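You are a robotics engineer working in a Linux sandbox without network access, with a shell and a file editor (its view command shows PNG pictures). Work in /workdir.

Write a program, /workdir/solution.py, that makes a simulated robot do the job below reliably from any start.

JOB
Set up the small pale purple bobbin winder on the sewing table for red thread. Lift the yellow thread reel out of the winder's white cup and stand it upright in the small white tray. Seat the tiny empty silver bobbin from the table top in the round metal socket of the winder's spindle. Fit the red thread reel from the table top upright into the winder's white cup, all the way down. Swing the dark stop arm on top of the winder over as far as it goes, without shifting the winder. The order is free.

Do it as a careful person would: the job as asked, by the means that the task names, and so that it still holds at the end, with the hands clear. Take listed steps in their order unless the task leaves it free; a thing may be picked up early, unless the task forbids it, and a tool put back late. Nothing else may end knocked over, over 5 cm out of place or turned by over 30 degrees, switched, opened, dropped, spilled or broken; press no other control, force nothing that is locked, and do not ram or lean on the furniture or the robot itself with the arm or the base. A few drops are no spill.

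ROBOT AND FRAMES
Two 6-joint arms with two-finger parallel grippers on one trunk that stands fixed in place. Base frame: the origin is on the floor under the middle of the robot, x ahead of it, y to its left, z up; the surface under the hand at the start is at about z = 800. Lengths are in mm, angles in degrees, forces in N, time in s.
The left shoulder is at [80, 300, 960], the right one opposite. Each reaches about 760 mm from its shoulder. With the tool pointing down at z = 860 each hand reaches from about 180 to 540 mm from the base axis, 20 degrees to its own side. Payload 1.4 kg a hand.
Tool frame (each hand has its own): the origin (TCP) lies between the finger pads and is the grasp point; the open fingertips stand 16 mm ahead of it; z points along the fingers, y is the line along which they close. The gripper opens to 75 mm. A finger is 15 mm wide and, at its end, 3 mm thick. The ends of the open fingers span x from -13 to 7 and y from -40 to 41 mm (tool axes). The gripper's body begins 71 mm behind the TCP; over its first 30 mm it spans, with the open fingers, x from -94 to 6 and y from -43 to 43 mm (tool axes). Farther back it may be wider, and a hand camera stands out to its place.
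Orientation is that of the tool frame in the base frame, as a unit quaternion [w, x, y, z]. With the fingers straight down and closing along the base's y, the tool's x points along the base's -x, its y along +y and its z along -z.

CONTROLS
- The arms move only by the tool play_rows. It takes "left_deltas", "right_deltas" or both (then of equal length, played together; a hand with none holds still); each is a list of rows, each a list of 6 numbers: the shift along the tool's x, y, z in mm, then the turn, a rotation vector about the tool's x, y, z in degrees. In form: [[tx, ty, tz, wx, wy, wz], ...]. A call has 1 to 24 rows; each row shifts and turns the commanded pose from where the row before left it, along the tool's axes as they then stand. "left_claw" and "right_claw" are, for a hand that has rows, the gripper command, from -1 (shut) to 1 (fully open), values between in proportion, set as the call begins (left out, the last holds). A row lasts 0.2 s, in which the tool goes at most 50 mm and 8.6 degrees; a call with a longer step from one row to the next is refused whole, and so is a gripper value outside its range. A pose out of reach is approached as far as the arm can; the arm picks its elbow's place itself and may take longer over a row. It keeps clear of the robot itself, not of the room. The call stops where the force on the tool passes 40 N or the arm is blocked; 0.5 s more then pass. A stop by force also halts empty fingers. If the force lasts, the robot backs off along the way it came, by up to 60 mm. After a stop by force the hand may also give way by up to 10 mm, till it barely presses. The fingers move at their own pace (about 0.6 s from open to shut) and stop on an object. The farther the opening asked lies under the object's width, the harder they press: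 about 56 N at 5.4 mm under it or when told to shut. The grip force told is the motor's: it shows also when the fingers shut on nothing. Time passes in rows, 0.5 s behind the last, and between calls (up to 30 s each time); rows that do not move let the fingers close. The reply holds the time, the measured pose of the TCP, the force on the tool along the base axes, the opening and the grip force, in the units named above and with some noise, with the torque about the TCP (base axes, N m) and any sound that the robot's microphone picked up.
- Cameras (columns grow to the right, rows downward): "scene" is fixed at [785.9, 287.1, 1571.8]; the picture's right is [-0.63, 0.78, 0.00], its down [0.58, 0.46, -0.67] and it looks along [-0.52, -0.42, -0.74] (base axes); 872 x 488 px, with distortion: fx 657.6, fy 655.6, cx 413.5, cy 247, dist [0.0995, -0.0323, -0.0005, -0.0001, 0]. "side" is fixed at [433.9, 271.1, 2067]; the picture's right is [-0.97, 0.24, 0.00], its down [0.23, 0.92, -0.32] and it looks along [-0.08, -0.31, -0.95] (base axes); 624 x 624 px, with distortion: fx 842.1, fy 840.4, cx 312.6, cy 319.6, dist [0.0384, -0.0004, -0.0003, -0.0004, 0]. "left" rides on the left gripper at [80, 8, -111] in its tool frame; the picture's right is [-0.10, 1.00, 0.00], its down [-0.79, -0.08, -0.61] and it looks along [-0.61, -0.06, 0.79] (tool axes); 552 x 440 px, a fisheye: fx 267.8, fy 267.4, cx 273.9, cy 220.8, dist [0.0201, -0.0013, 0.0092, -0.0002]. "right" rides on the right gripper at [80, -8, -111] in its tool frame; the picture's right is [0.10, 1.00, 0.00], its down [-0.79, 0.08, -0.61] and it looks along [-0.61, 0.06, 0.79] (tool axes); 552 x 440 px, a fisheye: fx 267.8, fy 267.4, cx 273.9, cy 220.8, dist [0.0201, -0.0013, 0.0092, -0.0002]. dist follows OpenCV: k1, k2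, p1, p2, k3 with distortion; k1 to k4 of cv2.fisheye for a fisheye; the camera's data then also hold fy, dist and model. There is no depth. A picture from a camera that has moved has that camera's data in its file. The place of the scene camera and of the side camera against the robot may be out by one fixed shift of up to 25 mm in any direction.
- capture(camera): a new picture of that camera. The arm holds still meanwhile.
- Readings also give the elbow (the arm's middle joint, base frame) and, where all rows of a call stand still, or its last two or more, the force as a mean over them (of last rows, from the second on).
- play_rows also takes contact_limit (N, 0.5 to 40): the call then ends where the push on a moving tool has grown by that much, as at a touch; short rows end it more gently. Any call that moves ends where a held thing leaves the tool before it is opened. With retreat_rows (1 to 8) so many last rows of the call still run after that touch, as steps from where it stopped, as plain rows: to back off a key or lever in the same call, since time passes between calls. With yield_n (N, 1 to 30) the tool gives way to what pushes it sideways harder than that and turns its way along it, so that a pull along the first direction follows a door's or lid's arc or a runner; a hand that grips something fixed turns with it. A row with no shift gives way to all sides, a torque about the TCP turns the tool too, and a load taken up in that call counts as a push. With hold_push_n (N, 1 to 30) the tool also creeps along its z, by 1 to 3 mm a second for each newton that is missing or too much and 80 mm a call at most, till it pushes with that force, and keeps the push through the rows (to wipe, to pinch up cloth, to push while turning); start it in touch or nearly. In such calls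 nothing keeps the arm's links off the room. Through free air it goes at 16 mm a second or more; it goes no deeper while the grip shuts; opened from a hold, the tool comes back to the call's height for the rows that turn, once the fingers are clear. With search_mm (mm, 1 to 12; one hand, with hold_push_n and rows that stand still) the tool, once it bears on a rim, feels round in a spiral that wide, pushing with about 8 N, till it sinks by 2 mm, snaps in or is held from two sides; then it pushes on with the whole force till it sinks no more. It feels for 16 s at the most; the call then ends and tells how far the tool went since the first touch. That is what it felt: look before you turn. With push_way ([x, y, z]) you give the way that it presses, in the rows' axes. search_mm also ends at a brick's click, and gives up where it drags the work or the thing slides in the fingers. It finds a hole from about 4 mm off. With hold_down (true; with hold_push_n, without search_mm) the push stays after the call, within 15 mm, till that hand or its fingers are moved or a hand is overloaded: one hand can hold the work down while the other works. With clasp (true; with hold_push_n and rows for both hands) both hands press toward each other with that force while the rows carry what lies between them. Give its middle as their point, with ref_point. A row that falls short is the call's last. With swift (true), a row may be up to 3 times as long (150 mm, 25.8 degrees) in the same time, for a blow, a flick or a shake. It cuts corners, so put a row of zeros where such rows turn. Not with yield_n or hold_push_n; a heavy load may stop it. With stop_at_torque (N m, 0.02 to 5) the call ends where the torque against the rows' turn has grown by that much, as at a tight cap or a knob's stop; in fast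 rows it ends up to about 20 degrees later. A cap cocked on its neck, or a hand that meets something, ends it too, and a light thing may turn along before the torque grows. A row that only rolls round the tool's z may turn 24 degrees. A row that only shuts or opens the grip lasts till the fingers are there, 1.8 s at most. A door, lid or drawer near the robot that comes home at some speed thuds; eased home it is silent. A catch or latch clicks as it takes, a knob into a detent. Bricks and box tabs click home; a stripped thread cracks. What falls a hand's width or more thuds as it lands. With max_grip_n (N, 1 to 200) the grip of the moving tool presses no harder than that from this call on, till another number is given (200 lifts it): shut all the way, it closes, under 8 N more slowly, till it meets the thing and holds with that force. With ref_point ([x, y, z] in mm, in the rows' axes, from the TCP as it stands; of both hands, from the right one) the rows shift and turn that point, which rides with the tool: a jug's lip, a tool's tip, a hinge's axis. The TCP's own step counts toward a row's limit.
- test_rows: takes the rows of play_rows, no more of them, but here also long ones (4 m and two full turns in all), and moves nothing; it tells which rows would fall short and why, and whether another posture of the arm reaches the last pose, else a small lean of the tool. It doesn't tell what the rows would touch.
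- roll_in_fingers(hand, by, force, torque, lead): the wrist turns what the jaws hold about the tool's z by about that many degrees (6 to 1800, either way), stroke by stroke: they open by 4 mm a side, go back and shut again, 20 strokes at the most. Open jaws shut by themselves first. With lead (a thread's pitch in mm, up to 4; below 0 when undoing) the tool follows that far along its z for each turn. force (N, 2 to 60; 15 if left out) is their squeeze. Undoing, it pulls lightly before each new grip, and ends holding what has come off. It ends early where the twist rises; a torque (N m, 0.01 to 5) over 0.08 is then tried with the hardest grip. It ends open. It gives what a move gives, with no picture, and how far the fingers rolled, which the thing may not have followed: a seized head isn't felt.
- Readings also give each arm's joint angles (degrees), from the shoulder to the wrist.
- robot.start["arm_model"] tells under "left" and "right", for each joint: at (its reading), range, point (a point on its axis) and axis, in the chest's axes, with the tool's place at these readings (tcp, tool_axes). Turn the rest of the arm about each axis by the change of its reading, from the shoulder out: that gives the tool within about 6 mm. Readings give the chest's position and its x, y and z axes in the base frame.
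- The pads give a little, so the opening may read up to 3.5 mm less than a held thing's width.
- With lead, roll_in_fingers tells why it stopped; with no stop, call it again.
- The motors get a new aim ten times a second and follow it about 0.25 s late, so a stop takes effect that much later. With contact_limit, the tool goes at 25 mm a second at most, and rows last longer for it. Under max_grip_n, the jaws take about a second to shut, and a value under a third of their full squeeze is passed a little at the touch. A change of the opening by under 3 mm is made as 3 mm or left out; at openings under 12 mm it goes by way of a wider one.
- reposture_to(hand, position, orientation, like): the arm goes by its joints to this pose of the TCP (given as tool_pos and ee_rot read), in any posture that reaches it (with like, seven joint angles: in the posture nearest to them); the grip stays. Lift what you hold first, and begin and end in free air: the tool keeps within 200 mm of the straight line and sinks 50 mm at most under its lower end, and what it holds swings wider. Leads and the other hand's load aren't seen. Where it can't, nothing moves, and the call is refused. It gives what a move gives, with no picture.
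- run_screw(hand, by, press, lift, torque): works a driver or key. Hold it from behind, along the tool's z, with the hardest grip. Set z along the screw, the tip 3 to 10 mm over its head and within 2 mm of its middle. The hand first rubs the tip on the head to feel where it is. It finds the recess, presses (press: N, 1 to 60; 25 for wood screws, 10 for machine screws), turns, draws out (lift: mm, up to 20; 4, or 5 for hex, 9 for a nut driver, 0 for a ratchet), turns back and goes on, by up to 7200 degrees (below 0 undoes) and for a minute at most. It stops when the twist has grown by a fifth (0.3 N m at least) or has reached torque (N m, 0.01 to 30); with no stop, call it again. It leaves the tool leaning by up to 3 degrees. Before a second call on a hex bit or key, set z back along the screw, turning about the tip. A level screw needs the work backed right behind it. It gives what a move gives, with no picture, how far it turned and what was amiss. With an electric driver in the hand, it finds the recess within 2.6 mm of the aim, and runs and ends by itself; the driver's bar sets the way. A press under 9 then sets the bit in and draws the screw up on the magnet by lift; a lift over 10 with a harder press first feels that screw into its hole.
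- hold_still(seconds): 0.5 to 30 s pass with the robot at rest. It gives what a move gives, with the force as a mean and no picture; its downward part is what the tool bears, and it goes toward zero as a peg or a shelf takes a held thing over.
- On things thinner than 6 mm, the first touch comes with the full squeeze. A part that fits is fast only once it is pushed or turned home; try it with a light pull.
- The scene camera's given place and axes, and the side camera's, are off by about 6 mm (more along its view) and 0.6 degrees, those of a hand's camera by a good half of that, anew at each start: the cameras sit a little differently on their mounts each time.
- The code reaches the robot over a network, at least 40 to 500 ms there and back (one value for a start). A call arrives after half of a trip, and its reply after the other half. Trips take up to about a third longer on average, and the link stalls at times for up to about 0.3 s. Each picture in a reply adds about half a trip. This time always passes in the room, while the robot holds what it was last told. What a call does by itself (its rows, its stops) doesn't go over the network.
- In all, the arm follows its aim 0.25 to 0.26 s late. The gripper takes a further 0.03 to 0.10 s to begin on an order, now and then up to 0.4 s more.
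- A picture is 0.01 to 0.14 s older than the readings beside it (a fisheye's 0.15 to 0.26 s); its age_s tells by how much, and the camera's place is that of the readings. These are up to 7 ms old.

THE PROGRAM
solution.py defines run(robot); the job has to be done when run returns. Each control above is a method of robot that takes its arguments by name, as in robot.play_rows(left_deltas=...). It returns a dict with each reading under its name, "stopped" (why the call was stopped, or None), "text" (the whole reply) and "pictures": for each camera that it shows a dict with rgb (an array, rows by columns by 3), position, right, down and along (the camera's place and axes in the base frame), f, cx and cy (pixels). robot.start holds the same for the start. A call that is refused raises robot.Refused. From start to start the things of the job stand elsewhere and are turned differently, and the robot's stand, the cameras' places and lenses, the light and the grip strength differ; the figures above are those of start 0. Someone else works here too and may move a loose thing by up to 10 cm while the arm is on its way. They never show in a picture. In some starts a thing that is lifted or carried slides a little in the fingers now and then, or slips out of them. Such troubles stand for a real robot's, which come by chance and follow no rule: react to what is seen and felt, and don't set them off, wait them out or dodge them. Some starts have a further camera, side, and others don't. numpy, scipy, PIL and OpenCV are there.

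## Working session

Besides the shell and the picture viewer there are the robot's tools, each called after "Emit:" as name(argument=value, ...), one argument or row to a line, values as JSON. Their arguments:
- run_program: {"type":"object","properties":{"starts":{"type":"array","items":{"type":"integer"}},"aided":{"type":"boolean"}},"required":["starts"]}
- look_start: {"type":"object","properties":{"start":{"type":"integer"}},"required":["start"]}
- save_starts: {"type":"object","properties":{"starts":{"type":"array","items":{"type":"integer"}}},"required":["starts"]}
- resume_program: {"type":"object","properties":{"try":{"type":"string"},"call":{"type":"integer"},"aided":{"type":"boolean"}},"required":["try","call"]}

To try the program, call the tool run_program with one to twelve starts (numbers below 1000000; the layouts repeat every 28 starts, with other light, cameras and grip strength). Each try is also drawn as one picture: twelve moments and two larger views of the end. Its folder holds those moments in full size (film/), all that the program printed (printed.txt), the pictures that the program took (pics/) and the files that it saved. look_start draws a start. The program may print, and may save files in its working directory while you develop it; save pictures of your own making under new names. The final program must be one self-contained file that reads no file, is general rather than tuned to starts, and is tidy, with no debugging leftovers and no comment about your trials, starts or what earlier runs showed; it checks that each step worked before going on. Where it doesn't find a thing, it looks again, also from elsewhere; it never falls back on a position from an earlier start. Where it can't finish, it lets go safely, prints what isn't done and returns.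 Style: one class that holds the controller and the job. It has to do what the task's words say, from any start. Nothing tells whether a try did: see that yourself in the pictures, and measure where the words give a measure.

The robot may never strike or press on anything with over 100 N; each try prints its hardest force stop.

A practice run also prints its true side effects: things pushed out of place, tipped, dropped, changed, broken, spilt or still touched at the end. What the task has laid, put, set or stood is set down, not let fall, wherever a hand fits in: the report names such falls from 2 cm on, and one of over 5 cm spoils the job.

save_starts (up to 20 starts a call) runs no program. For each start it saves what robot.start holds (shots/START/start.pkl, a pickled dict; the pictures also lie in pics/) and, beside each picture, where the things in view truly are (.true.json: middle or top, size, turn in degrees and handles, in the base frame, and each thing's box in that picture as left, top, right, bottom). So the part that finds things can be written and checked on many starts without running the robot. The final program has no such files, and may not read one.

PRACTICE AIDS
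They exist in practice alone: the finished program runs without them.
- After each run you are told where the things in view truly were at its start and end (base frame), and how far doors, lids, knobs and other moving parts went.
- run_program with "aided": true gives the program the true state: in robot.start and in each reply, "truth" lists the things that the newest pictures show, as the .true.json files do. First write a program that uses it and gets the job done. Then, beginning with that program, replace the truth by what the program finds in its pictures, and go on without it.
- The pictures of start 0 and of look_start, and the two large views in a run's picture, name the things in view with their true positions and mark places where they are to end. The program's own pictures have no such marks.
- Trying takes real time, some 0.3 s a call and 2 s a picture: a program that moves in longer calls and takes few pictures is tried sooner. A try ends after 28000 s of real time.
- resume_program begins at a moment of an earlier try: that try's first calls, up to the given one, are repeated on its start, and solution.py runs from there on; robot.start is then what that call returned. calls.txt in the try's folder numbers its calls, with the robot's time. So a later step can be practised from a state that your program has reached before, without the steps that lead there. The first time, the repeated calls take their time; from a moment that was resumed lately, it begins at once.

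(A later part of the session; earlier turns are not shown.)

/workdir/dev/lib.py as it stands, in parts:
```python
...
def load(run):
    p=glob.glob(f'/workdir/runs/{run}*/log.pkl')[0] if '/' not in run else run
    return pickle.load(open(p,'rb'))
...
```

View /workdir/runs/034_start122/film.png

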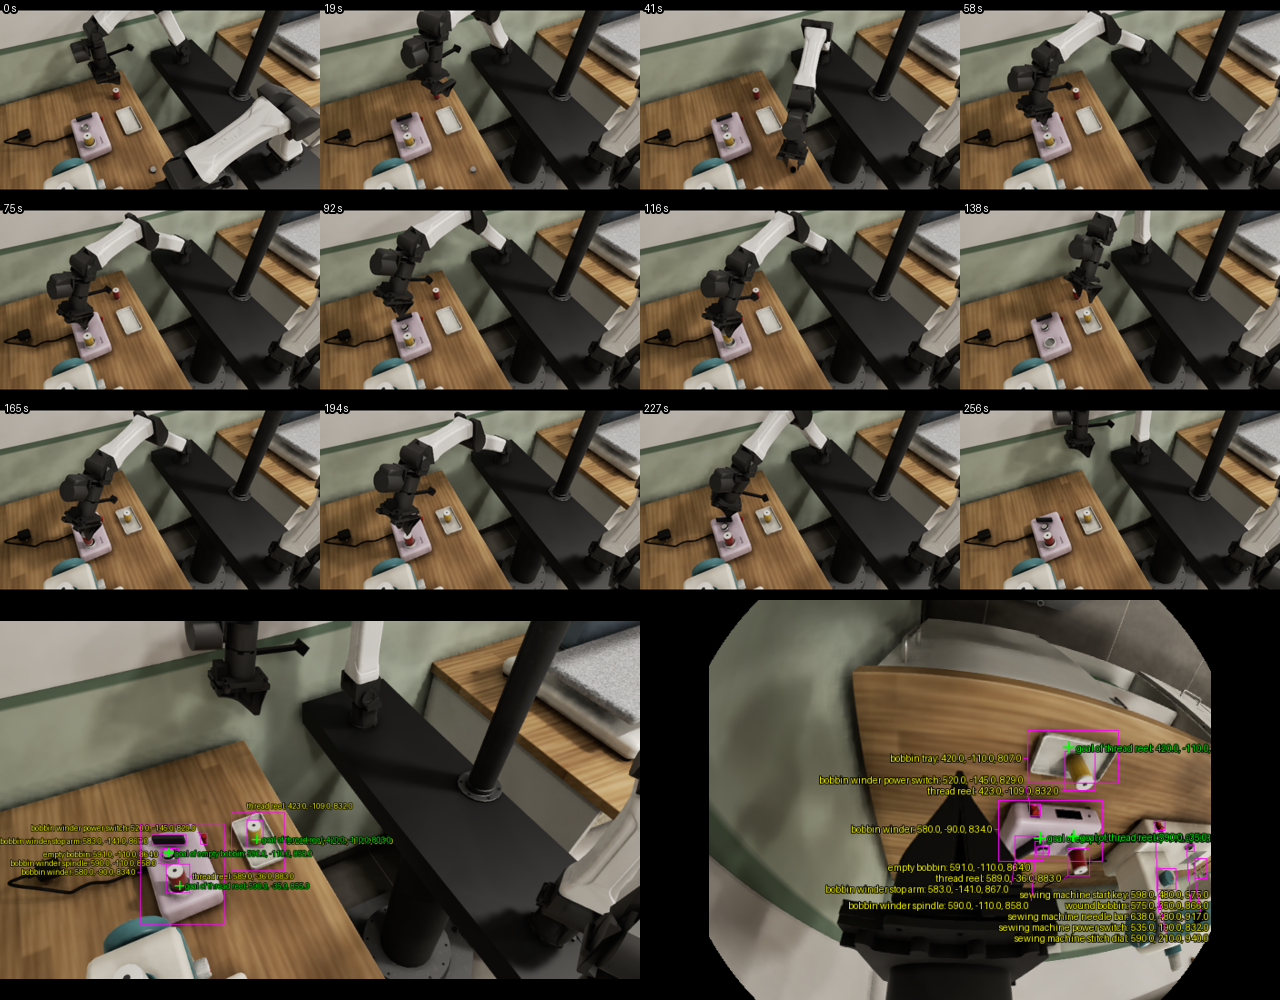

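Emit:
run_program(
  starts=[124,125,126,127,128,129,130,131],
)

```text
start 124: the program ran to its end; ended at 209 s after 169 calls; force stops 0; side effects: none; picture: runs/035_start124/film.png
truly, at the start (base frame, mm): thread reel middle [540.0, -35.0, 883.0], turned 90.0 degrees; bobbin tray top [370.0, -110.0, 803.0], turned 90.0 degrees; empty bobbin middle [344.0, 24.0, 806.0], turned -87.0 degrees; winder spindle top [540.0, -110.0, 858.0], turned -90.0 degrees; thread reel middle [548.0, -214.0, 828.0], turned 170.0 degrees; winder reel cup top [540.0, -35.0, 855.0], turned -90.0 degrees; bobbin winder stop arm middle [530.0, -153.0, 867.0], turned to 0.0 degrees (shut 0.0, open 25.0); wound bobbin middle [525.0, 350.0, 866.0], turned 90.0 degrees; sewing machine power switch middle [485.0, 190.0, 832.0], turned to -0.0 degrees (shut 0.0, open 24.0); sewing machine stitch dial middle [540.0, 210.0, 940.0], turned to -60.0 degrees (shut -60.0, open 60.0); bobbin winder power switch middle [470.0, -145.0, 829.0], turned to -0.0 degrees (shut 0.0, open 24.0); sewing machine middle [592.0, 378.0, 953.0], turned -90.0 degrees; bobbin tray middle [370.0, -110.0, 807.0], turned 90.0 degrees; sewing machine speed dial middle [540.0, 205.0, 1040.0], turned to -60.0 degrees (shut -60.0, open 60.0); bobbin winder spindle middle [540.0, -110.0, 858.0], turned to -0.0 degrees (shut 0.0, open 360.0); sewing machine start key middle [548.0, 480.0, 975.0], slid to -0.0 (shut 0.0, open 3.0)
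truly, at the end (base frame, mm): thread reel middle [375.0, -104.0, 832.0], turned 93.0 degrees; bobbin tray top [371.0, -109.0, 803.0], turned 90.0 degrees; empty bobbin middle [541.0, -110.0, 864.0], turned -121.0 degrees; winder spindle top [540.0, -110.0, 858.0], turned -107.0 degrees; thread reel middle [538.0, -35.0, 883.0], turned 138.0 degrees; winder reel cup top [540.0, -35.0, 855.0], turned -90.0 degrees; bobbin winder stop arm middle [533.0, -141.0, 867.0], turned to 25.0 degrees (shut 0.0, open 25.0); bobbin winder power switch middle [470.0, -145.0, 829.0], turned to -0.0 degrees (shut 0.0, open 24.0); bobbin tray middle [371.0, -109.0, 807.0], turned 90.0 degrees; sewing machine start key middle [548.0, 480.0, 975.0], slid to -0.0 (shut 0.0, open 3.0); wound bobbin middle [525.0, 350.0, 866.0], turned 90.0 degrees; bobbin winder spindle middle [540.0, -110.0, 858.0], turned to -17.3 degrees (shut 0.0, open 360.0); sewing machine needle bar middle [588.0, 480.0, 917.0], slid to -0.0 (shut 0.0, open 18.0); sewing machine middle [592.0, 378.0, 953.0], turned -90.0 degrees; bobbin winder middle [530.0, -90.0, 834.0], turned -90.0 degrees; sewing machine stitch dial middle [540.0, 210.0, 940.0], turned to -60.0 degrees (shut -60.0, open 60.0)
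truly, parts that move: bobbin winder stop arm turns from 0 (shut) to 25 (open) degrees: 0 at the start, 0 to 25 on the way, 25 at the end; sewing machine power switch turns from 0 (shut) to 24 (open) degrees: -0 at the start, -0 to -0 on the way, -0 at the end; sewing machine stitch dial turns from -60 (shut) to 60 (open) degrees: -60 at the start, -60 to -60 on the way, -60 at the end; bobbin winder power switch turns from 0 (shut) to 24 (open) degrees: -0 at the start, -0 to -0 on the way, -0 at the end; sewing machine speed dial turns from -60 (shut) to 60 (open) degrees: -60 at the start, -60 to -60 on the way, -60 at the end; bobbin winder spindle turns from 0 (shut) to 360 (open) degrees: -0 at the start, -17.3 to -0 on the way, -17.3 at the end; sewing machine start key slides from 0 (shut) to 3 (open) mm: -0 at the start, -0 to -0 on the way, -0 at the end; sewing machine needle bar slides from 0 (shut) to 18 (open) mm: -0 at the start, -0 to -0 on the way, -0 at the end

start 125: the program ran to its end; ended at 225 s after 191 calls; force stops 0; side effects: none; picture: runs/035_start125/film.png
truly, at the start (base frame, mm): thread reel middle [540.0, -35.0, 883.0], turned 90.0 degrees; bobbin tray top [370.0, -110.0, 803.0], turned 90.0 degrees; empty bobbin middle [363.0, 90.0, 806.0], turned 175.0 degrees; winder spindle top [540.0, -110.0, 858.0], turned -90.0 degrees; thread reel middle [424.0, -243.0, 828.0], turned -159.0 degrees; winder reel cup top [540.0, -35.0, 855.0], turned -90.0 degrees; bobbin winder stop arm middle [530.0, -153.0, 867.0], turned to 0.0 degrees (shut 0.0, open 25.0); wound bobbin middle [525.0, 350.0, 866.0], turned 90.0 degrees; sewing machine power switch middle [485.0, 190.0, 832.0], turned to -0.0 degrees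 (shut 0.0, open 24.0); sewing machine stitch dial middle [540.0, 210.0, 940.0], turned to -60.0 degrees (shut -60.0, open 60.0); bobbin winder power switch middle [470.0, -145.0, 829.0], turned to -0.0 degrees (shut 0.0, open 24.0); sewing machine middle [592.0, 378.0, 953.0], turned -90.0 degrees; bobbin tray middle [370.0, -110.0, 807.0], turned 90.0 degrees; sewing machine speed dial middle [540.0, 205.0, 1040.0], turned to -60.0 degrees (shut -60.0, open 60.0); bobbin winder spindle middle [540.0, -110.0, 858.0], turned to -0.0 degrees (shut 0.0, open 360.0); sewing machine start key middle [548.0, 480.0, 975.0], slid to -0.0 (shut 0.0, open 3.0)
truly, at the end (base frame, mm): thread reel middle [375.0, -105.0, 832.0], turned 93.0 degrees; bobbin tray top [371.0, -109.0, 803.0], turned 90.0 degrees; empty bobbin middle [541.0, -110.0, 864.0], turned 144.0 degrees; winder spindle top [540.0, -110.0, 858.0], turned -103.0 degrees; thread reel middle [538.0, -35.0, 883.0], turned -139.0 degrees; winder reel cup top [540.0, -35.0, 855.0], turned -90.0 degrees; bobbin winder stop arm middle [533.0, -141.0, 867.0], turned to 25.0 degrees (shut 0.0, open 25.0); bobbin winder power switch middle [470.0, -145.0, 829.0], turned to -0.0 degrees (shut 0.0, open 24.0); bobbin tray middle [371.0, -109.0, 807.0], turned 90.0 degrees; sewing machine start key middle [548.0, 480.0, 975.0], slid to -0.0 (shut 0.0, open 3.0); wound bobbin middle [525.0, 350.0, 866.0], turned 90.0 degrees; bobbin winder spindle middle [540.0, -110.0, 858.0], turned to -13.2 degrees (shut 0.0, open 360.0); sewing machine needle bar middle [588.0, 480.0, 917.0], slid to -0.0 (shut 0.0, open 18.0); bobbin winder middle [530.0, -90.0, 834.0], turned -90.0 degrees; sewing machine middle [592.0, 378.0,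 953.0], turned -90.0 degrees; sewing machine stitch dial middle [540.0, 210.0, 940.0], turned to -60.0 degrees (shut -60.0, open 60.0)
truly, parts that move: bobbin winder stop arm turns from 0 (shut) to 25 (open) degrees: 0 at the start, 0 to 25 on the way, 25 at the end; sewing machine power switch turns from 0 (shut) to 24 (open) degrees: -0 at the start, -0 to -0 on the way, -0 at the end; sewing machine stitch dial turns from -60 (shut) to 60 (open) degrees: -60 at the start, -60 to -60 on the way, -60 at the end; bobbin winder power switch turns from 0 (shut) to 24 (open) degrees: -0 at the start, -0 to -0 on the way, -0 at the end; sewing machine speed dial turns from -60 (shut) to 60 (open) degrees: -60 at the start, -60 to -60 on the way, -60 at the end; bobbin winder spindle turns from 0 (shut) to 360 (open) degrees: -0 at the start, -13.5 to -0 on the way, -13.2 at the end; sewing machine start key slides from 0 (shut) to 3 (open) mm: -0 at the start, -0 to -0 on the way, -0 at the end; sewing machine needle bar slides from 0 (shut) to 18 (open) mm: -0 at the start, -0 to -0 on the way, -0 at the end

start 126: the program ran to its end; ended at 187 s after 165 calls; force stops 0; side effects: none; picture: runs/035_start126/film.png
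truly, at the start (base frame, mm): thread reel middle [540.0, -35.0, 883.0], turned 90.0 degrees; bobbin tray top [370.0, -110.0, 803.0], turned 90.0 degrees; empty bobbin middle [336.0, 26.0, 806.0], turned -132.0 degrees; winder spindle top [540.0, -110.0, 858.0], turned -90.0 degrees; thread reel middle [310.0, -249.0, 828.0], turned 136.0 degrees; winder reel cup top [540.0, -35.0, 855.0], turned -90.0 degrees; bobbin winder stop arm middle [530.0, -153.0, 867.0], turned to 0.0 degrees (shut 0.0, open 25.0); wound bobbin middle [525.0, 350.0, 866.0], turned 90.0 degrees; sewing machine power switch middle [485.0, 190.0, 832.0], turned to -0.0 degrees (shut 0.0, open 24.0); bobbin winder power switch middle [470.0, -145.0, 829.0], turned to -0.0 degrees (shut 0.0, open 24.0); sewing machine stitch dial middle [540.0, 210.0, 940.0], turned to -60.0 degrees (shut -60.0, open 60.0); bobbin tray middle [370.0, -110.0, 807.0], turned 90.0 degrees; sewing machine middle [592.0, 378.0, 953.0], turned -90.0 degrees; sewing machine speed dial middle [540.0, 205.0, 1040.0], turned to -60.0 degrees (shut -60.0, open 60.0); bobbin winder spindle middle [540.0, -110.0, 858.0], turned to -0.0 degrees (shut 0.0, open 360.0); sewing machine start key middle [548.0, 480.0, 975.0], slid to -0.0 (shut 0.0, open 3.0)
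truly, at the end (base frame, mm): thread reel middle [375.0, -106.0, 832.0], turned 92.0 degrees; bobbin tray top [372.0, -109.0, 803.0], turned 90.0 degrees; empty bobbin middle [540.0, -109.0, 864.0], turned -160.0 degrees; winder spindle top [540.0, -110.0, 858.0], turned -92.0 degrees; thread reel middle [538.0, -36.0, 883.0], turned 155.0 degrees; winder reel cup top [540.0, -35.0, 855.0], turned -90.0 degrees; bobbin winder stop arm middle [533.0, -141.0, 867.0], turned to 25.0 degrees (shut 0.0, open 25.0); bobbin tray middle [372.0, -109.0, 807.0], turned 90.0 degrees; bobbin winder power switch middle [470.0, -145.0, 829.0], turned to -0.0 degrees (shut 0.0, open 24.0); sewing machine start key middle [548.0, 480.0, 975.0], slid to -0.0 (shut 0.0, open 3.0); wound bobbin middle [525.0, 350.0, 866.0], turned 90.0 degrees; bobbin winder spindle middle [540.0, -110.0, 858.0], turned to -2.4 degrees (shut 0.0, open 360.0); sewing machine needle bar middle [588.0, 480.0, 917.0], slid to -0.0 (shut 0.0, open 18.0); bobbin winder middle [530.0, -90.0, 834.0], turned -90.0 degrees; sewing machine middle [592.0, 378.0, 953.0], turned -90.0 degrees; sewing machine stitch dial middle [540.0, 210.0, 940.0], turned to -60.0 degrees (shut -60.0, open 60.0)
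truly, parts that move: bobbin winder stop arm turns from 0 (shut) to 25 (open) degrees: 0 at the start, 0 to 25 on the way, 25 at the end; sewing machine power switch turns from 0 (shut) to 24 (open) degrees: -0 at the start, -0 to -0 on the way, -0 at the end; bobbin winder power switch turns from 0 (shut) to 24 (open) degrees: -0 at the start, -0 to -0 on the way, -0 at the end; sewing machine stitch dial turns from -60 (shut) to 60 (open) degrees: -60 at the start, -60 to -60 on the way, -60 at the end; sewing machine speed dial turns from -60 (shut) to 60 (open) degrees: -60 at the start, -60 to -60 on the way, -60 at the end; bobbin winder spindle turns from 0 (shut) to 360 (open) degrees: -0 at the start, -2.8 to 2.4 on the way, -2.4 at the end; sewing machine start key slides from 0 (shut) to 3 (open) mm: -0 at the start, -0 to -0 on the way, -0 at the end; sewing machine needle bar slides from 0 (shut) to 18 (open) mm: -0 at the start, -0 to -0 on the way, -0 at the end

start 127: the program ran to its end; ended at 195 s after 173 calls; force stops 0; side effects: none; picture: runs/035_start127/film.png
truly, at the start (base frame, mm): thread reel middle [590.0, -35.0, 883.0], turned 90.0 degrees; bobbin tray top [420.0, -110.0, 803.0], turned 90.0 degrees; empty bobbin middle [391.0, 82.0, 806.0], turned -6.0 degrees; winder spindle top [590.0, -110.0, 858.0], turned -90.0 degrees; thread reel middle [345.0, -279.0, 828.0], turned -111.0 degrees; winder reel cup top [590.0, -35.0, 855.0], turned -90.0 degrees; bobbin winder stop arm middle [580.0, -153.0, 867.0], turned to 0.0 degrees (shut 0.0, open 25.0); sewing machine power switch middle [535.0, 190.0, 832.0], turned to -0.0 degrees (shut 0.0, open 24.0); wound bobbin middle [575.0, 350.0, 866.0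], turned 90.0 degrees; bobbin winder power switch middle [520.0, -145.0, 829.0], turned to -0.0 degrees (shut 0.0, open 24.0); bobbin tray middle [420.0, -110.0, 807.0], turned 90.0 degrees; sewing machine stitch dial middle [590.0, 210.0, 940.0], turned to -60.0 degrees (shut -60.0, open 60.0); sewing machine middle [642.0, 378.0, 953.0], turned -90.0 degrees; sewing machine speed dial middle [590.0, 205.0, 1040.0], turned to -60.0 degrees (shut -60.0, open 60.0); bobbin winder spindle middle [590.0, -110.0, 858.0], turned to -0.0 degrees (shut 0.0, open 360.0); sewing machine start key middle [598.0, 480.0, 975.0], slid to -0.0 (shut 0.0, open 3.0)
truly, at the end (base frame, mm): thread reel middle [427.0, -107.0, 832.0], turned 92.0 degrees; bobbin tray top [421.0, -109.0, 803.0], turned 90.0 degrees; empty bobbin middle [590.0, -109.0, 864.0], turned -35.0 degrees; winder spindle top [590.0, -110.0, 858.0], turned -86.0 degrees; thread reel middle [588.0, -35.0, 883.0], turned -89.0 degrees; winder reel cup top [590.0, -35.0, 855.0], turned -90.0 degrees; bobbin winder stop arm middle [583.0, -141.0, 867.0], turned to 25.0 degrees (shut 0.0, open 25.0); bobbin tray middle [421.0, -109.0, 807.0], turned 90.0 degrees; bobbin winder power switch middle [520.0, -145.0, 829.0], turned to -0.0 degrees (shut 0.0, open 24.0); sewing machine start key middle [598.0, 480.0, 975.0], slid to -0.0 (shut 0.0, open 3.0); wound bobbin middle [575.0, 350.0, 866.0], turned 90.0 degrees; bobbin winder spindle middle [590.0, -110.0, 858.0], turned to 4.2 degrees (shut 0.0, open 360.0); sewing machine needle bar middle [638.0, 480.0, 917.0], slid to -0.0 (shut 0.0, open 18.0); bobbin winder middle [580.0, -90.0, 834.0], turned -90.0 degrees; sewing machine power switch middle [535.0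, 190.0, 832.0], turned to -0.0 degrees (shut 0.0, open 24.0); sewing machine stitch dial middle [590.0, 210.0, 940.0], turned to -60.0 degrees (shut -60.0, open 60.0)
truly, parts that move: bobbin winder stop arm turns from 0 (shut) to 25 (open) degrees: 0 at the start, 0 to 25 on the way, 25 at the end; sewing machine power switch turns from 0 (shut) to 24 (open) degrees: -0 at the start, -0 to -0 on the way, -0 at the end; bobbin winder power switch turns from 0 (shut) to 24 (open) degrees: -0 at the start, -0 to -0 on the way, -0 at the end; sewing machine stitch dial turns from -60 (shut) to 60 (open) degrees: -60 at the start, -60 to -60 on the way, -60 at the end; sewing machine speed dial turns from -60 (shut) to 60 (open) degrees: -60 at the start, -60 to -60 on the way, -60 at the end; bobbin winder spindle turns from 0 (shut) to 360 (open) degrees: -0 at the start, -0 to 4.2 on the way, 4.2 at the end; sewing machine start key slides from 0 (shut) to 3 (open) mm: -0 at the start, -0 to -0 on the way, -0 at the end; sewing machine needle bar slides from 0 (shut) to 18 (open) mm: -0 at the start, -0 to -0 on the way, -0 at the end

start 128: the program ran to its end; ended at 246 s after 230 calls; force stops 0; side effects: none; picture: runs/035_start128/film.png
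truly, at the start (base frame, mm): thread reel middle [590.0, -35.0, 883.0], turned 90.0 degrees; bobbin tray top [420.0, -110.0, 803.0], turned 90.0 degrees; empty bobbin middle [503.0, 152.0, 806.0], turned 62.0 degrees; winder spindle top [590.0, -110.0, 858.0], turned -90.0 degrees; thread reel middle [539.0, -334.0, 828.0], turned 112.0 degrees; winder reel cup top [590.0, -35.0, 855.0], turned -90.0 degrees; bobbin winder stop arm middle [580.0, -153.0, 867.0], turned to 0.0 degrees (shut 0.0, open 25.0); wound bobbin middle [575.0, 350.0, 866.0], turned 90.0 degrees; sewing machine power switch middle [535.0, 190.0, 832.0], turned to -0.0 degrees (shut 0.0, open 24.0); bobbin winder power switch middle [520.0, -145.0, 829.0], turned to -0.0 degrees (shut 0.0, open 24.0); bobbin tray middle [420.0, -110.0, 807.0], turned 90.0 degrees; sewing machine stitch dial middle [590.0, 210.0, 940.0], turned to -60.0 degrees (shut -60.0, open 60.0); sewing machine middle [642.0, 378.0, 953.0], turned -90.0 degrees; sewing machine speed dial middle [590.0, 205.0, 1040.0], turned to -60.0 degrees (shut -60.0, open 60.0); bobbin winder spindle middle [590.0, -110.0, 858.0], turned to -0.0 degrees (shut 0.0, open 360.0); sewing machine start key middle [598.0, 480.0, 975.0], slid to -0.0 (shut 0.0, open 3.0)
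truly, at the end (base frame, mm): thread reel middle [424.0, -107.0, 832.0], turned 91.0 degrees; bobbin tray top [420.0, -110.0, 803.0], turned 90.0 degrees; empty bobbin middle [591.0, -110.0, 864.0], turned 37.0 degrees; winder spindle top [590.0, -110.0, 858.0], turned -93.0 degrees; thread reel middle [588.0, -35.0, 883.0], turned 141.0 degrees; winder reel cup top [590.0, -35.0, 855.0], turned -90.0 degrees; bobbin winder stop arm middle [583.0, -141.0, 867.0], turned to 25.0 degrees (shut 0.0, open 25.0); bobbin tray middle [420.0, -110.0, 807.0], turned 90.0 degrees; bobbin winder power switch middle [520.0, -145.0, 829.0], turned to -0.0 degrees (shut 0.0, open 24.0); sewing machine start key middle [598.0, 480.0, 975.0], slid to -0.0 (shut 0.0, open 3.0); wound bobbin middle [575.0, 350.0, 866.0], turned 90.0 degrees; bobbin winder spindle middle [590.0, -110.0, 858.0], turned to -2.9 degrees (shut 0.0, open 360.0); sewing machine needle bar middle [638.0, 480.0, 917.0], slid to -0.0 (shut 0.0, open 18.0); sewing machine power switch middle [535.0, 190.0, 832.0], turned to -0.0 degrees (shut 0.0, open 24.0); sewing machine stitch dial middle [590.0, 210.0, 940.0], turned to -60.0 degrees (shut -60.0, open 60.0); bobbin winder middle [580.0, -90.0, 834.0], turned -90.0 degrees
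truly, parts that move: bobbin winder stop arm turns from 0 (shut) to 25 (open) degrees: 0 at the start, 0 to 25 on the way, 25 at the end; sewing machine power switch turns from 0 (shut) to 24 (open) degrees: -0 at the start, -0 to -0 on the way, -0 at the end; bobbin winder power switch turns from 0 (shut) to 24 (open) degrees: -0 at the start, -0 to -0 on the way, -0 at the end; sewing machine stitch dial turns from -60 (shut) to 60 (open) degrees: -60 at the start, -60 to -60 on the way, -60 at the end; sewing machine speed dial turns from -60 (shut) to 60 (open) degrees: -60 at the start, -60 to -60 on the way, -60 at the end; bobbin winder spindle turns from 0 (shut) to 360 (open) degrees: -0 at the start, -2.9 to -0 on the way, -2.9 at the end; sewing machine start key slides from 0 (shut) to 3 (open) mm: -0 at the start, -0 to -0 on the way, -0 at the end; sewing machine needle bar slides from 0 (shut) to 18 (open) mm: -0 at the start, -0 to -0 on the way, -0 at the end

start 129: the program ran to its end; ended at 210 s after 172 calls; force stops 0; side effects: none; picture: runs/035_start129/film.png
truly, at the start (base frame, mm): thread reel middle [540.0, -35.0, 883.0], turned 90.0 degrees; bobbin tray top [370.0, -110.0, 803.0], turned 90.0 degrees; empty bobbin middle [401.0, 93.0, 806.0], turned -76.0 degrees; winder spindle top [540.0, -110.0, 858.0], turned -90.0 degrees; thread reel middle [535.0, -330.0, 828.0], turned -121.0 degrees; winder reel cup top [540.0, -35.0, 855.0], turned -90.0 degrees; bobbin winder stop arm middle [530.0, -153.0, 867.0], turned to 0.0 degrees (shut 0.0, open 25.0); wound bobbin middle [525.0, 350.0, 866.0], turned 90.0 degrees; sewing machine power switch middle [485.0, 190.0, 832.0], turned to -0.0 degrees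 (shut 0.0, open 24.0); sewing machine stitch dial middle [540.0, 210.0, 940.0], turned to -60.0 degrees (shut -60.0, open 60.0); bobbin winder power switch middle [470.0, -145.0, 829.0], turned to -0.0 degrees (shut 0.0, open 24.0); sewing machine middle [592.0, 378.0, 953.0], turned -90.0 degrees; bobbin tray middle [370.0, -110.0, 807.0], turned 90.0 degrees; sewing machine speed dial middle [540.0, 205.0, 1040.0], turned to -60.0 degrees (shut -60.0, open 60.0); bobbin winder spindle middle [540.0, -110.0, 858.0], turned to -0.0 degrees (shut 0.0, open 360.0); sewing machine start key middle [548.0, 480.0, 975.0], slid to -0.0 (shut 0.0, open 3.0)
truly, at the end (base frame, mm): thread reel middle [373.0, -107.0, 832.0], turned 93.0 degrees; bobbin tray top [370.0, -110.0, 803.0], turned 90.0 degrees; empty bobbin middle [541.0, -110.0, 864.0], turned -104.0 degrees; winder spindle top [540.0, -110.0, 858.0], turned -103.0 degrees; thread reel middle [538.0, -37.0, 883.0], turned -90.0 degrees; winder reel cup top [540.0, -35.0, 855.0], turned -90.0 degrees; bobbin winder stop arm middle [533.0, -141.0, 867.0], turned to 25.0 degrees (shut 0.0, open 25.0); bobbin tray middle [370.0, -110.0, 807.0], turned 90.0 degrees; bobbin winder power switch middle [470.0, -145.0, 829.0], turned to -0.0 degrees (shut 0.0, open 24.0); sewing machine start key middle [548.0, 480.0, 975.0], slid to -0.0 (shut 0.0, open 3.0); wound bobbin middle [525.0, 350.0, 866.0], turned 90.0 degrees; sewing machine needle bar middle [588.0, 480.0, 917.0], slid to -0.0 (shut 0.0, open 18.0); bobbin winder spindle middle [540.0, -110.0, 858.0], turned to -12.6 degrees (shut 0.0, open 360.0); sewing machine middle [592.0, 378.0, 953.0], turned -90.0 degrees; sewing machine stitch dial middle [540.0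, 210.0, 940.0], turned to -60.0 degrees (shut -60.0, open 60.0); bobbin winder middle [530.0, -90.0, 834.0], turned -90.0 degrees
truly, parts that move: bobbin winder stop arm turns from 0 (shut) to 25 (open) degrees: 0 at the start, 0 to 25 on the way, 25 at the end; sewing machine power switch turns from 0 (shut) to 24 (open) degrees: -0 at the start, -0 to -0 on the way, -0 at the end; sewing machine stitch dial turns from -60 (shut) to 60 (open) degrees: -60 at the start, -60 to -60 on the way, -60 at the end; bobbin winder power switch turns from 0 (shut) to 24 (open) degrees: -0 at the start, -0 to -0 on the way, -0 at the end; sewing machine speed dial turns from -60 (shut) to 60 (open) degrees: -60 at the start, -60 to -60 on the way, -60 at the end; bobbin winder spindle turns from 0 (shut) to 360 (open) degrees: -0 at the start, -12.6 to -0 on the way, -12.6 at the end; sewing machine start key slides from 0 (shut) to 3 (open) mm: -0 at the start, -0 to -0 on the way, -0 at the end; sewing machine needle bar slides from 0 (shut) to 18 (open) mm: -0 at the start, -0 to -0 on the way, -0 at the end

start 130: the program ran to its end; ended at 219 s after 169 calls; force stops 0; side effects: none; picture: runs/035_start130/film.png
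truly, at the start (base frame, mm): thread reel middle [590.0, -35.0, 883.0], turned 90.0 degrees; bobbin tray top [420.0, -110.0, 803.0], turned 90.0 degrees; empty bobbin middle [427.0, 166.0, 806.0], turned 42.0 degrees; winder spindle top [590.0, -110.0, 858.0], turned -90.0 degrees; thread reel middle [457.0, -339.0, 828.0], turned -114.0 degrees; winder reel cup top [590.0, -35.0, 855.0], turned -90.0 degrees; bobbin winder stop arm middle [580.0, -153.0, 867.0], turned to 0.0 degrees (shut 0.0, open 25.0); sewing machine power switch middle [535.0, 190.0, 832.0], turned to -0.0 degrees (shut 0.0, open 24.0); wound bobbin middle [575.0, 350.0, 866.0], turned 90.0 degrees; bobbin winder power switch middle [520.0, -145.0, 829.0], turned to -0.0 degrees (shut 0.0, open 24.0); bobbin tray middle [420.0, -110.0, 807.0], turned 90.0 degrees; sewing machine stitch dial middle [590.0, 210.0, 940.0], turned to -60.0 degrees (shut -60.0, open 60.0); sewing machine middle [642.0, 378.0, 953.0], turned -90.0 degrees; sewing machine speed dial middle [590.0, 205.0, 1040.0], turned to -60.0 degrees (shut -60.0, open 60.0); bobbin winder spindle middle [590.0, -110.0, 858.0], turned to -0.0 degrees (shut 0.0, open 360.0); bobbin winder middle [580.0, -90.0, 834.0], turned -90.0 degrees
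truly, at the end (base frame, mm): thread reel middle [422.0, -108.0, 832.0], turned 92.0 degrees; bobbin tray top [420.0, -110.0, 803.0], turned 90.0 degrees; empty bobbin middle [590.0, -109.0, 864.0], turned 16.0 degrees; winder spindle top [590.0, -110.0, 858.0], turned -89.0 degrees; thread reel middle [588.0, -35.0, 883.0], turned -82.0 degrees; winder reel cup top [590.0, -35.0, 855.0], turned -90.0 degrees; bobbin winder stop arm middle [583.0, -141.0, 867.0], turned to 25.0 degrees (shut 0.0, open 25.0); bobbin tray middle [420.0, -110.0, 807.0], turned 90.0 degrees; bobbin winder power switch middle [520.0, -145.0, 829.0], turned to -0.0 degrees (shut 0.0, open 24.0); sewing machine start key middle [598.0, 480.0, 975.0], slid to -0.0 (shut 0.0, open 3.0); wound bobbin middle [575.0, 350.0, 866.0], turned 90.0 degrees; bobbin winder spindle middle [590.0, -110.0, 858.0], turned to 0.5 degrees (shut 0.0, open 360.0); bobbin winder middle [580.0, -90.0, 834.0], turned -90.0 degrees; sewing machine needle bar middle [638.0, 480.0, 917.0], slid to -0.0 (shut 0.0, open 18.0); sewing machine middle [642.0, 378.0, 953.0], turned -90.0 degrees; sewing machine power switch middle [535.0, 190.0, 832.0], turned to -0.0 degrees (shut 0.0, open 24.0)
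truly, parts that move: bobbin winder stop arm turns from 0 (shut) to 25 (open) degrees: 0 at the start, 0 to 25 on the way, 25 at the end; sewing machine power switch turns from 0 (shut) to 24 (open) degrees: -0 at the start, -0 to -0 on the way, -0 at the end; bobbin winder power switch turns from 0 (shut) to 24 (open) degrees: -0 at the start, -0 to -0 on the way, -0 at the end; sewing machine stitch dial turns from -60 (shut) to 60 (open) degrees: -60 at the start, -60 to -60 on the way, -60 at the end; sewing machine speed dial turns from -60 (shut) to 60 (open) degrees: -60 at the start, -60 to -60 on the way, -60 at the end; bobbin winder spindle turns from 0 (shut) to 360 (open) degrees: -0 at the start, -0.1 to 0.5 on the way, 0.5 at the end; sewing machine start key slides from 0 (shut) to 3 (open) mm: -0 at the start, -0 to -0 on the way, -0 at the end; sewing machine needle bar slides from 0 (shut) to 18 (open) mm: -0 at the start, -0 to -0 on the way, -0 at the end

start 131: the program ran to its end; ended at 192 s after 176 calls; force stops 0; side effects: none; picture: runs/035_start131/film.png
truly, at the start (base frame, mm): thread reel middle [540.0, -35.0, 883.0], turned 90.0 degrees; bobbin tray top [370.0, -110.0, 803.0], turned 90.0 degrees; empty bobbin middle [385.0, 62.0, 806.0], turned 5.0 degrees; winder spindle top [540.0, -110.0, 858.0], turned -90.0 degrees; thread reel middle [463.0, -397.0, 828.0], turned 119.0 degrees; winder reel cup top [540.0, -35.0, 855.0], turned -90.0 degrees; bobbin winder stop arm middle [530.0, -153.0, 867.0], turned to 0.0 degrees (shut 0.0, open 25.0); wound bobbin middle [525.0, 350.0, 866.0], turned 90.0 degrees; sewing machine power switch middle [485.0, 190.0, 832.0], turned to -0.0 degrees (shut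 0.0, open 24.0); sewing machine stitch dial middle [540.0, 210.0, 940.0], turned to -60.0 degrees (shut -60.0, open 60.0); bobbin winder power switch middle [470.0, -145.0, 829.0], turned to -0.0 degrees (shut 0.0, open 24.0); sewing machine middle [592.0, 378.0, 953.0], turned -90.0 degrees; bobbin tray middle [370.0, -110.0, 807.0], turned 90.0 degrees; sewing machine speed dial middle [540.0, 205.0, 1040.0], turned to -60.0 degrees (shut -60.0, open 60.0); bobbin winder spindle middle [540.0, -110.0, 858.0], turned to -0.0 degrees (shut 0.0, open 360.0); sewing machine start key middle [548.0, 480.0, 975.0], slid to -0.0 (shut 0.0, open 3.0)
truly, at the end (base frame, mm): thread reel middle [376.0, -102.0, 832.0], turned 93.0 degrees; bobbin tray top [372.0, -109.0, 803.0], turned 90.0 degrees; empty bobbin middle [540.0, -110.0, 864.0], turned -6.0 degrees; winder spindle top [540.0, -110.0, 858.0], turned -119.0 degrees; thread reel middle [538.0, -35.0, 883.0], turned -149.0 degrees; winder reel cup top [540.0, -35.0, 855.0], turned -90.0 degrees; bobbin winder stop arm middle [533.0, -141.0, 867.0], turned to 25.0 degrees (shut 0.0, open 25.0); bobbin winder power switch middle [470.0, -145.0, 829.0], turned to -0.0 degrees (shut 0.0, open 24.0); bobbin tray middle [372.0, -109.0, 807.0], turned 90.0 degrees; sewing machine start key middle [548.0, 480.0, 975.0], slid to -0.0 (shut 0.0, open 3.0); wound bobbin middle [525.0, 350.0, 866.0], turned 90.0 degrees; bobbin winder spindle middle [540.0, -110.0, 858.0], turned to -29.0 degrees (shut 0.0, open 360.0); sewing machine needle bar middle [588.0, 480.0, 917.0], slid to -0.0 (shut 0.0, open 18.0); bobbin winder middle [530.0, -90.0, 834.0], turned -90.0 degrees; sewing machine middle [592.0, 378.0, 953.0],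 turned -90.0 degrees; sewing machine stitch dial middle [540.0, 210.0, 940.0], turned to -60.0 degrees (shut -60.0, open 60.0)
truly, parts that move: bobbin winder stop arm turns from 0 (shut) to 25 (open) degrees: 0 at the start, 0 to 25 on the way, 25 at the end; sewing machine power switch turns from 0 (shut) to 24 (open) degrees: -0 at the start, -0 to -0 on the way, -0 at the end; sewing machine stitch dial turns from -60 (shut) to 60 (open) degrees: -60 at the start, -60 to -60 on the way, -60 at the end; bobbin winder power switch turns from 0 (shut) to 24 (open) degrees: -0 at the start, -0 to -0 on the way, -0 at the end; sewing machine speed dial turns from -60 (shut) to 60 (open) degrees: -60 at the start, -60 to -60 on the way, -60 at the end; bobbin winder spindle turns from 0 (shut) to 360 (open) degrees: -0 at the start, -29.6 to -0 on the way, -29 at the end; sewing machine start key slides from 0 (shut) to 3 (open) mm: -0 at the start, -0 to -0 on the way, -0 at the end; sewing machine needle bar slides from 0 (shut) to 18 (open) mm: -0 at the start, -0 to -0 on the way, -0 at the end
```

```bash
cd /workdir; ls runs/035_start131 runs/035_start131/film | head -40; grep -il spindle -r runs --include=*.txt | head; ls runs | cut -c1-3 | uniq -c | tr '\n' ' '; ls runs/035_start131/pics | head -8
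```

```text
runs/035_start131:
calls.txt
film
film.png
pics
printed.txt
solution.py

runs/035_start131/film:
00_0s.png
01_16s.png
02_33s.png
03_49s.png
04_60s.png
05_77s.png
06_88s.png
07_109s.png
08_122s.png
09_145s.png
10_164s.png
11_192s.png
runs/022_start29/printed.txt
runs/027_start6/printed.txt
runs/026_start6/printed.txt
runs/014_start1/printed.txt
runs/029_start111/printed.txt
runs/020_start34/printed.txt
runs/028_start9/printed.txt
runs/028_start0/printed.txt
runs/021_start36/printed.txt
runs/020_start36/printed.txt
      1 003       1 004       3 005       1 006       2 007       1 008       1 009       1 010       1 011       2 012       1 013       3 014       6 015      12 016      12 017       2 018       4 019       6 020       5 021       1 022       4 023       4 024      12 025       6 026       5 027       4 028      12 029       1 030       1 032       1 033      12 034       8 035 000_left.json
000_left.png
000_right.json
000_right.png
000_scene.json
000_scene.png
000_side.json
000_side.png
```

```bash
cd /workdir/dev; cat > y15.py <<'E'
import pickle,glob,gc
for p in sorted(glob.glob('/workdir/runs/0*/log.pkl')):
    try: L=pickle.load(open(p,'rb'))
    except Exception as e: continue
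    log=L['log'] if isinstance(L,dict) and 'log' in L else []
    v=[t.get('now') for l in log if isinstance(l,dict) for t in (l.get('truth') or []) if t['name']=='bobbin winder spindle']
    if v:
        v=[x if not isinstance(x,dict) else list(x.values())[0] for x in v]
        try: print(p.split('/')[3],round(v[-1]),end='; ')
        except Exception: print(p,v[-1])
    del L; gc.collect()
E
timeout 550 python y15.py
```

```text
004_start0 0; 005_start0 0; 005_start5 0; 005_start8 0; 007_start1 0; 007_start14 0; 010_start0 0; 011_start0 1; 012_start0 -59; 012_start8 -9; 013_start0 -2; 014_start0 -8; 014_start1 21; 014_start5 5; 019_start29 4; 019_start30 0; 019_start31 -1; 019_start33 4; 020_start32 5; 020_start34 0; 020_start35 -3; 020_start36 0; 020_start37 -11; 020_start38 0; 021_start29 -1; 021_start34 2; 021_start35 -10; 021_start36 0; 021_start39 4; 023_start29 -8; 023_start35 -2; 023_start36 2; 023_start39 10; 024_start29 -11; 024_start40 1; 024_start41 -12; 024_start42 -2; 026_start0 0; 026_start2 -26; 026_start5 0; 026_start6 56; 026_start8 2; 026_start9 0; 027_start0 -1; 027_start2 -3; 027_start5 0; 027_start6 4; 027_start9 -93; 028_start0 1; 028_start5 -3; 028_start6 -20; 028_start9 9; 030_start111 -3; 032_start111 0; 033_start111 -8; 
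```

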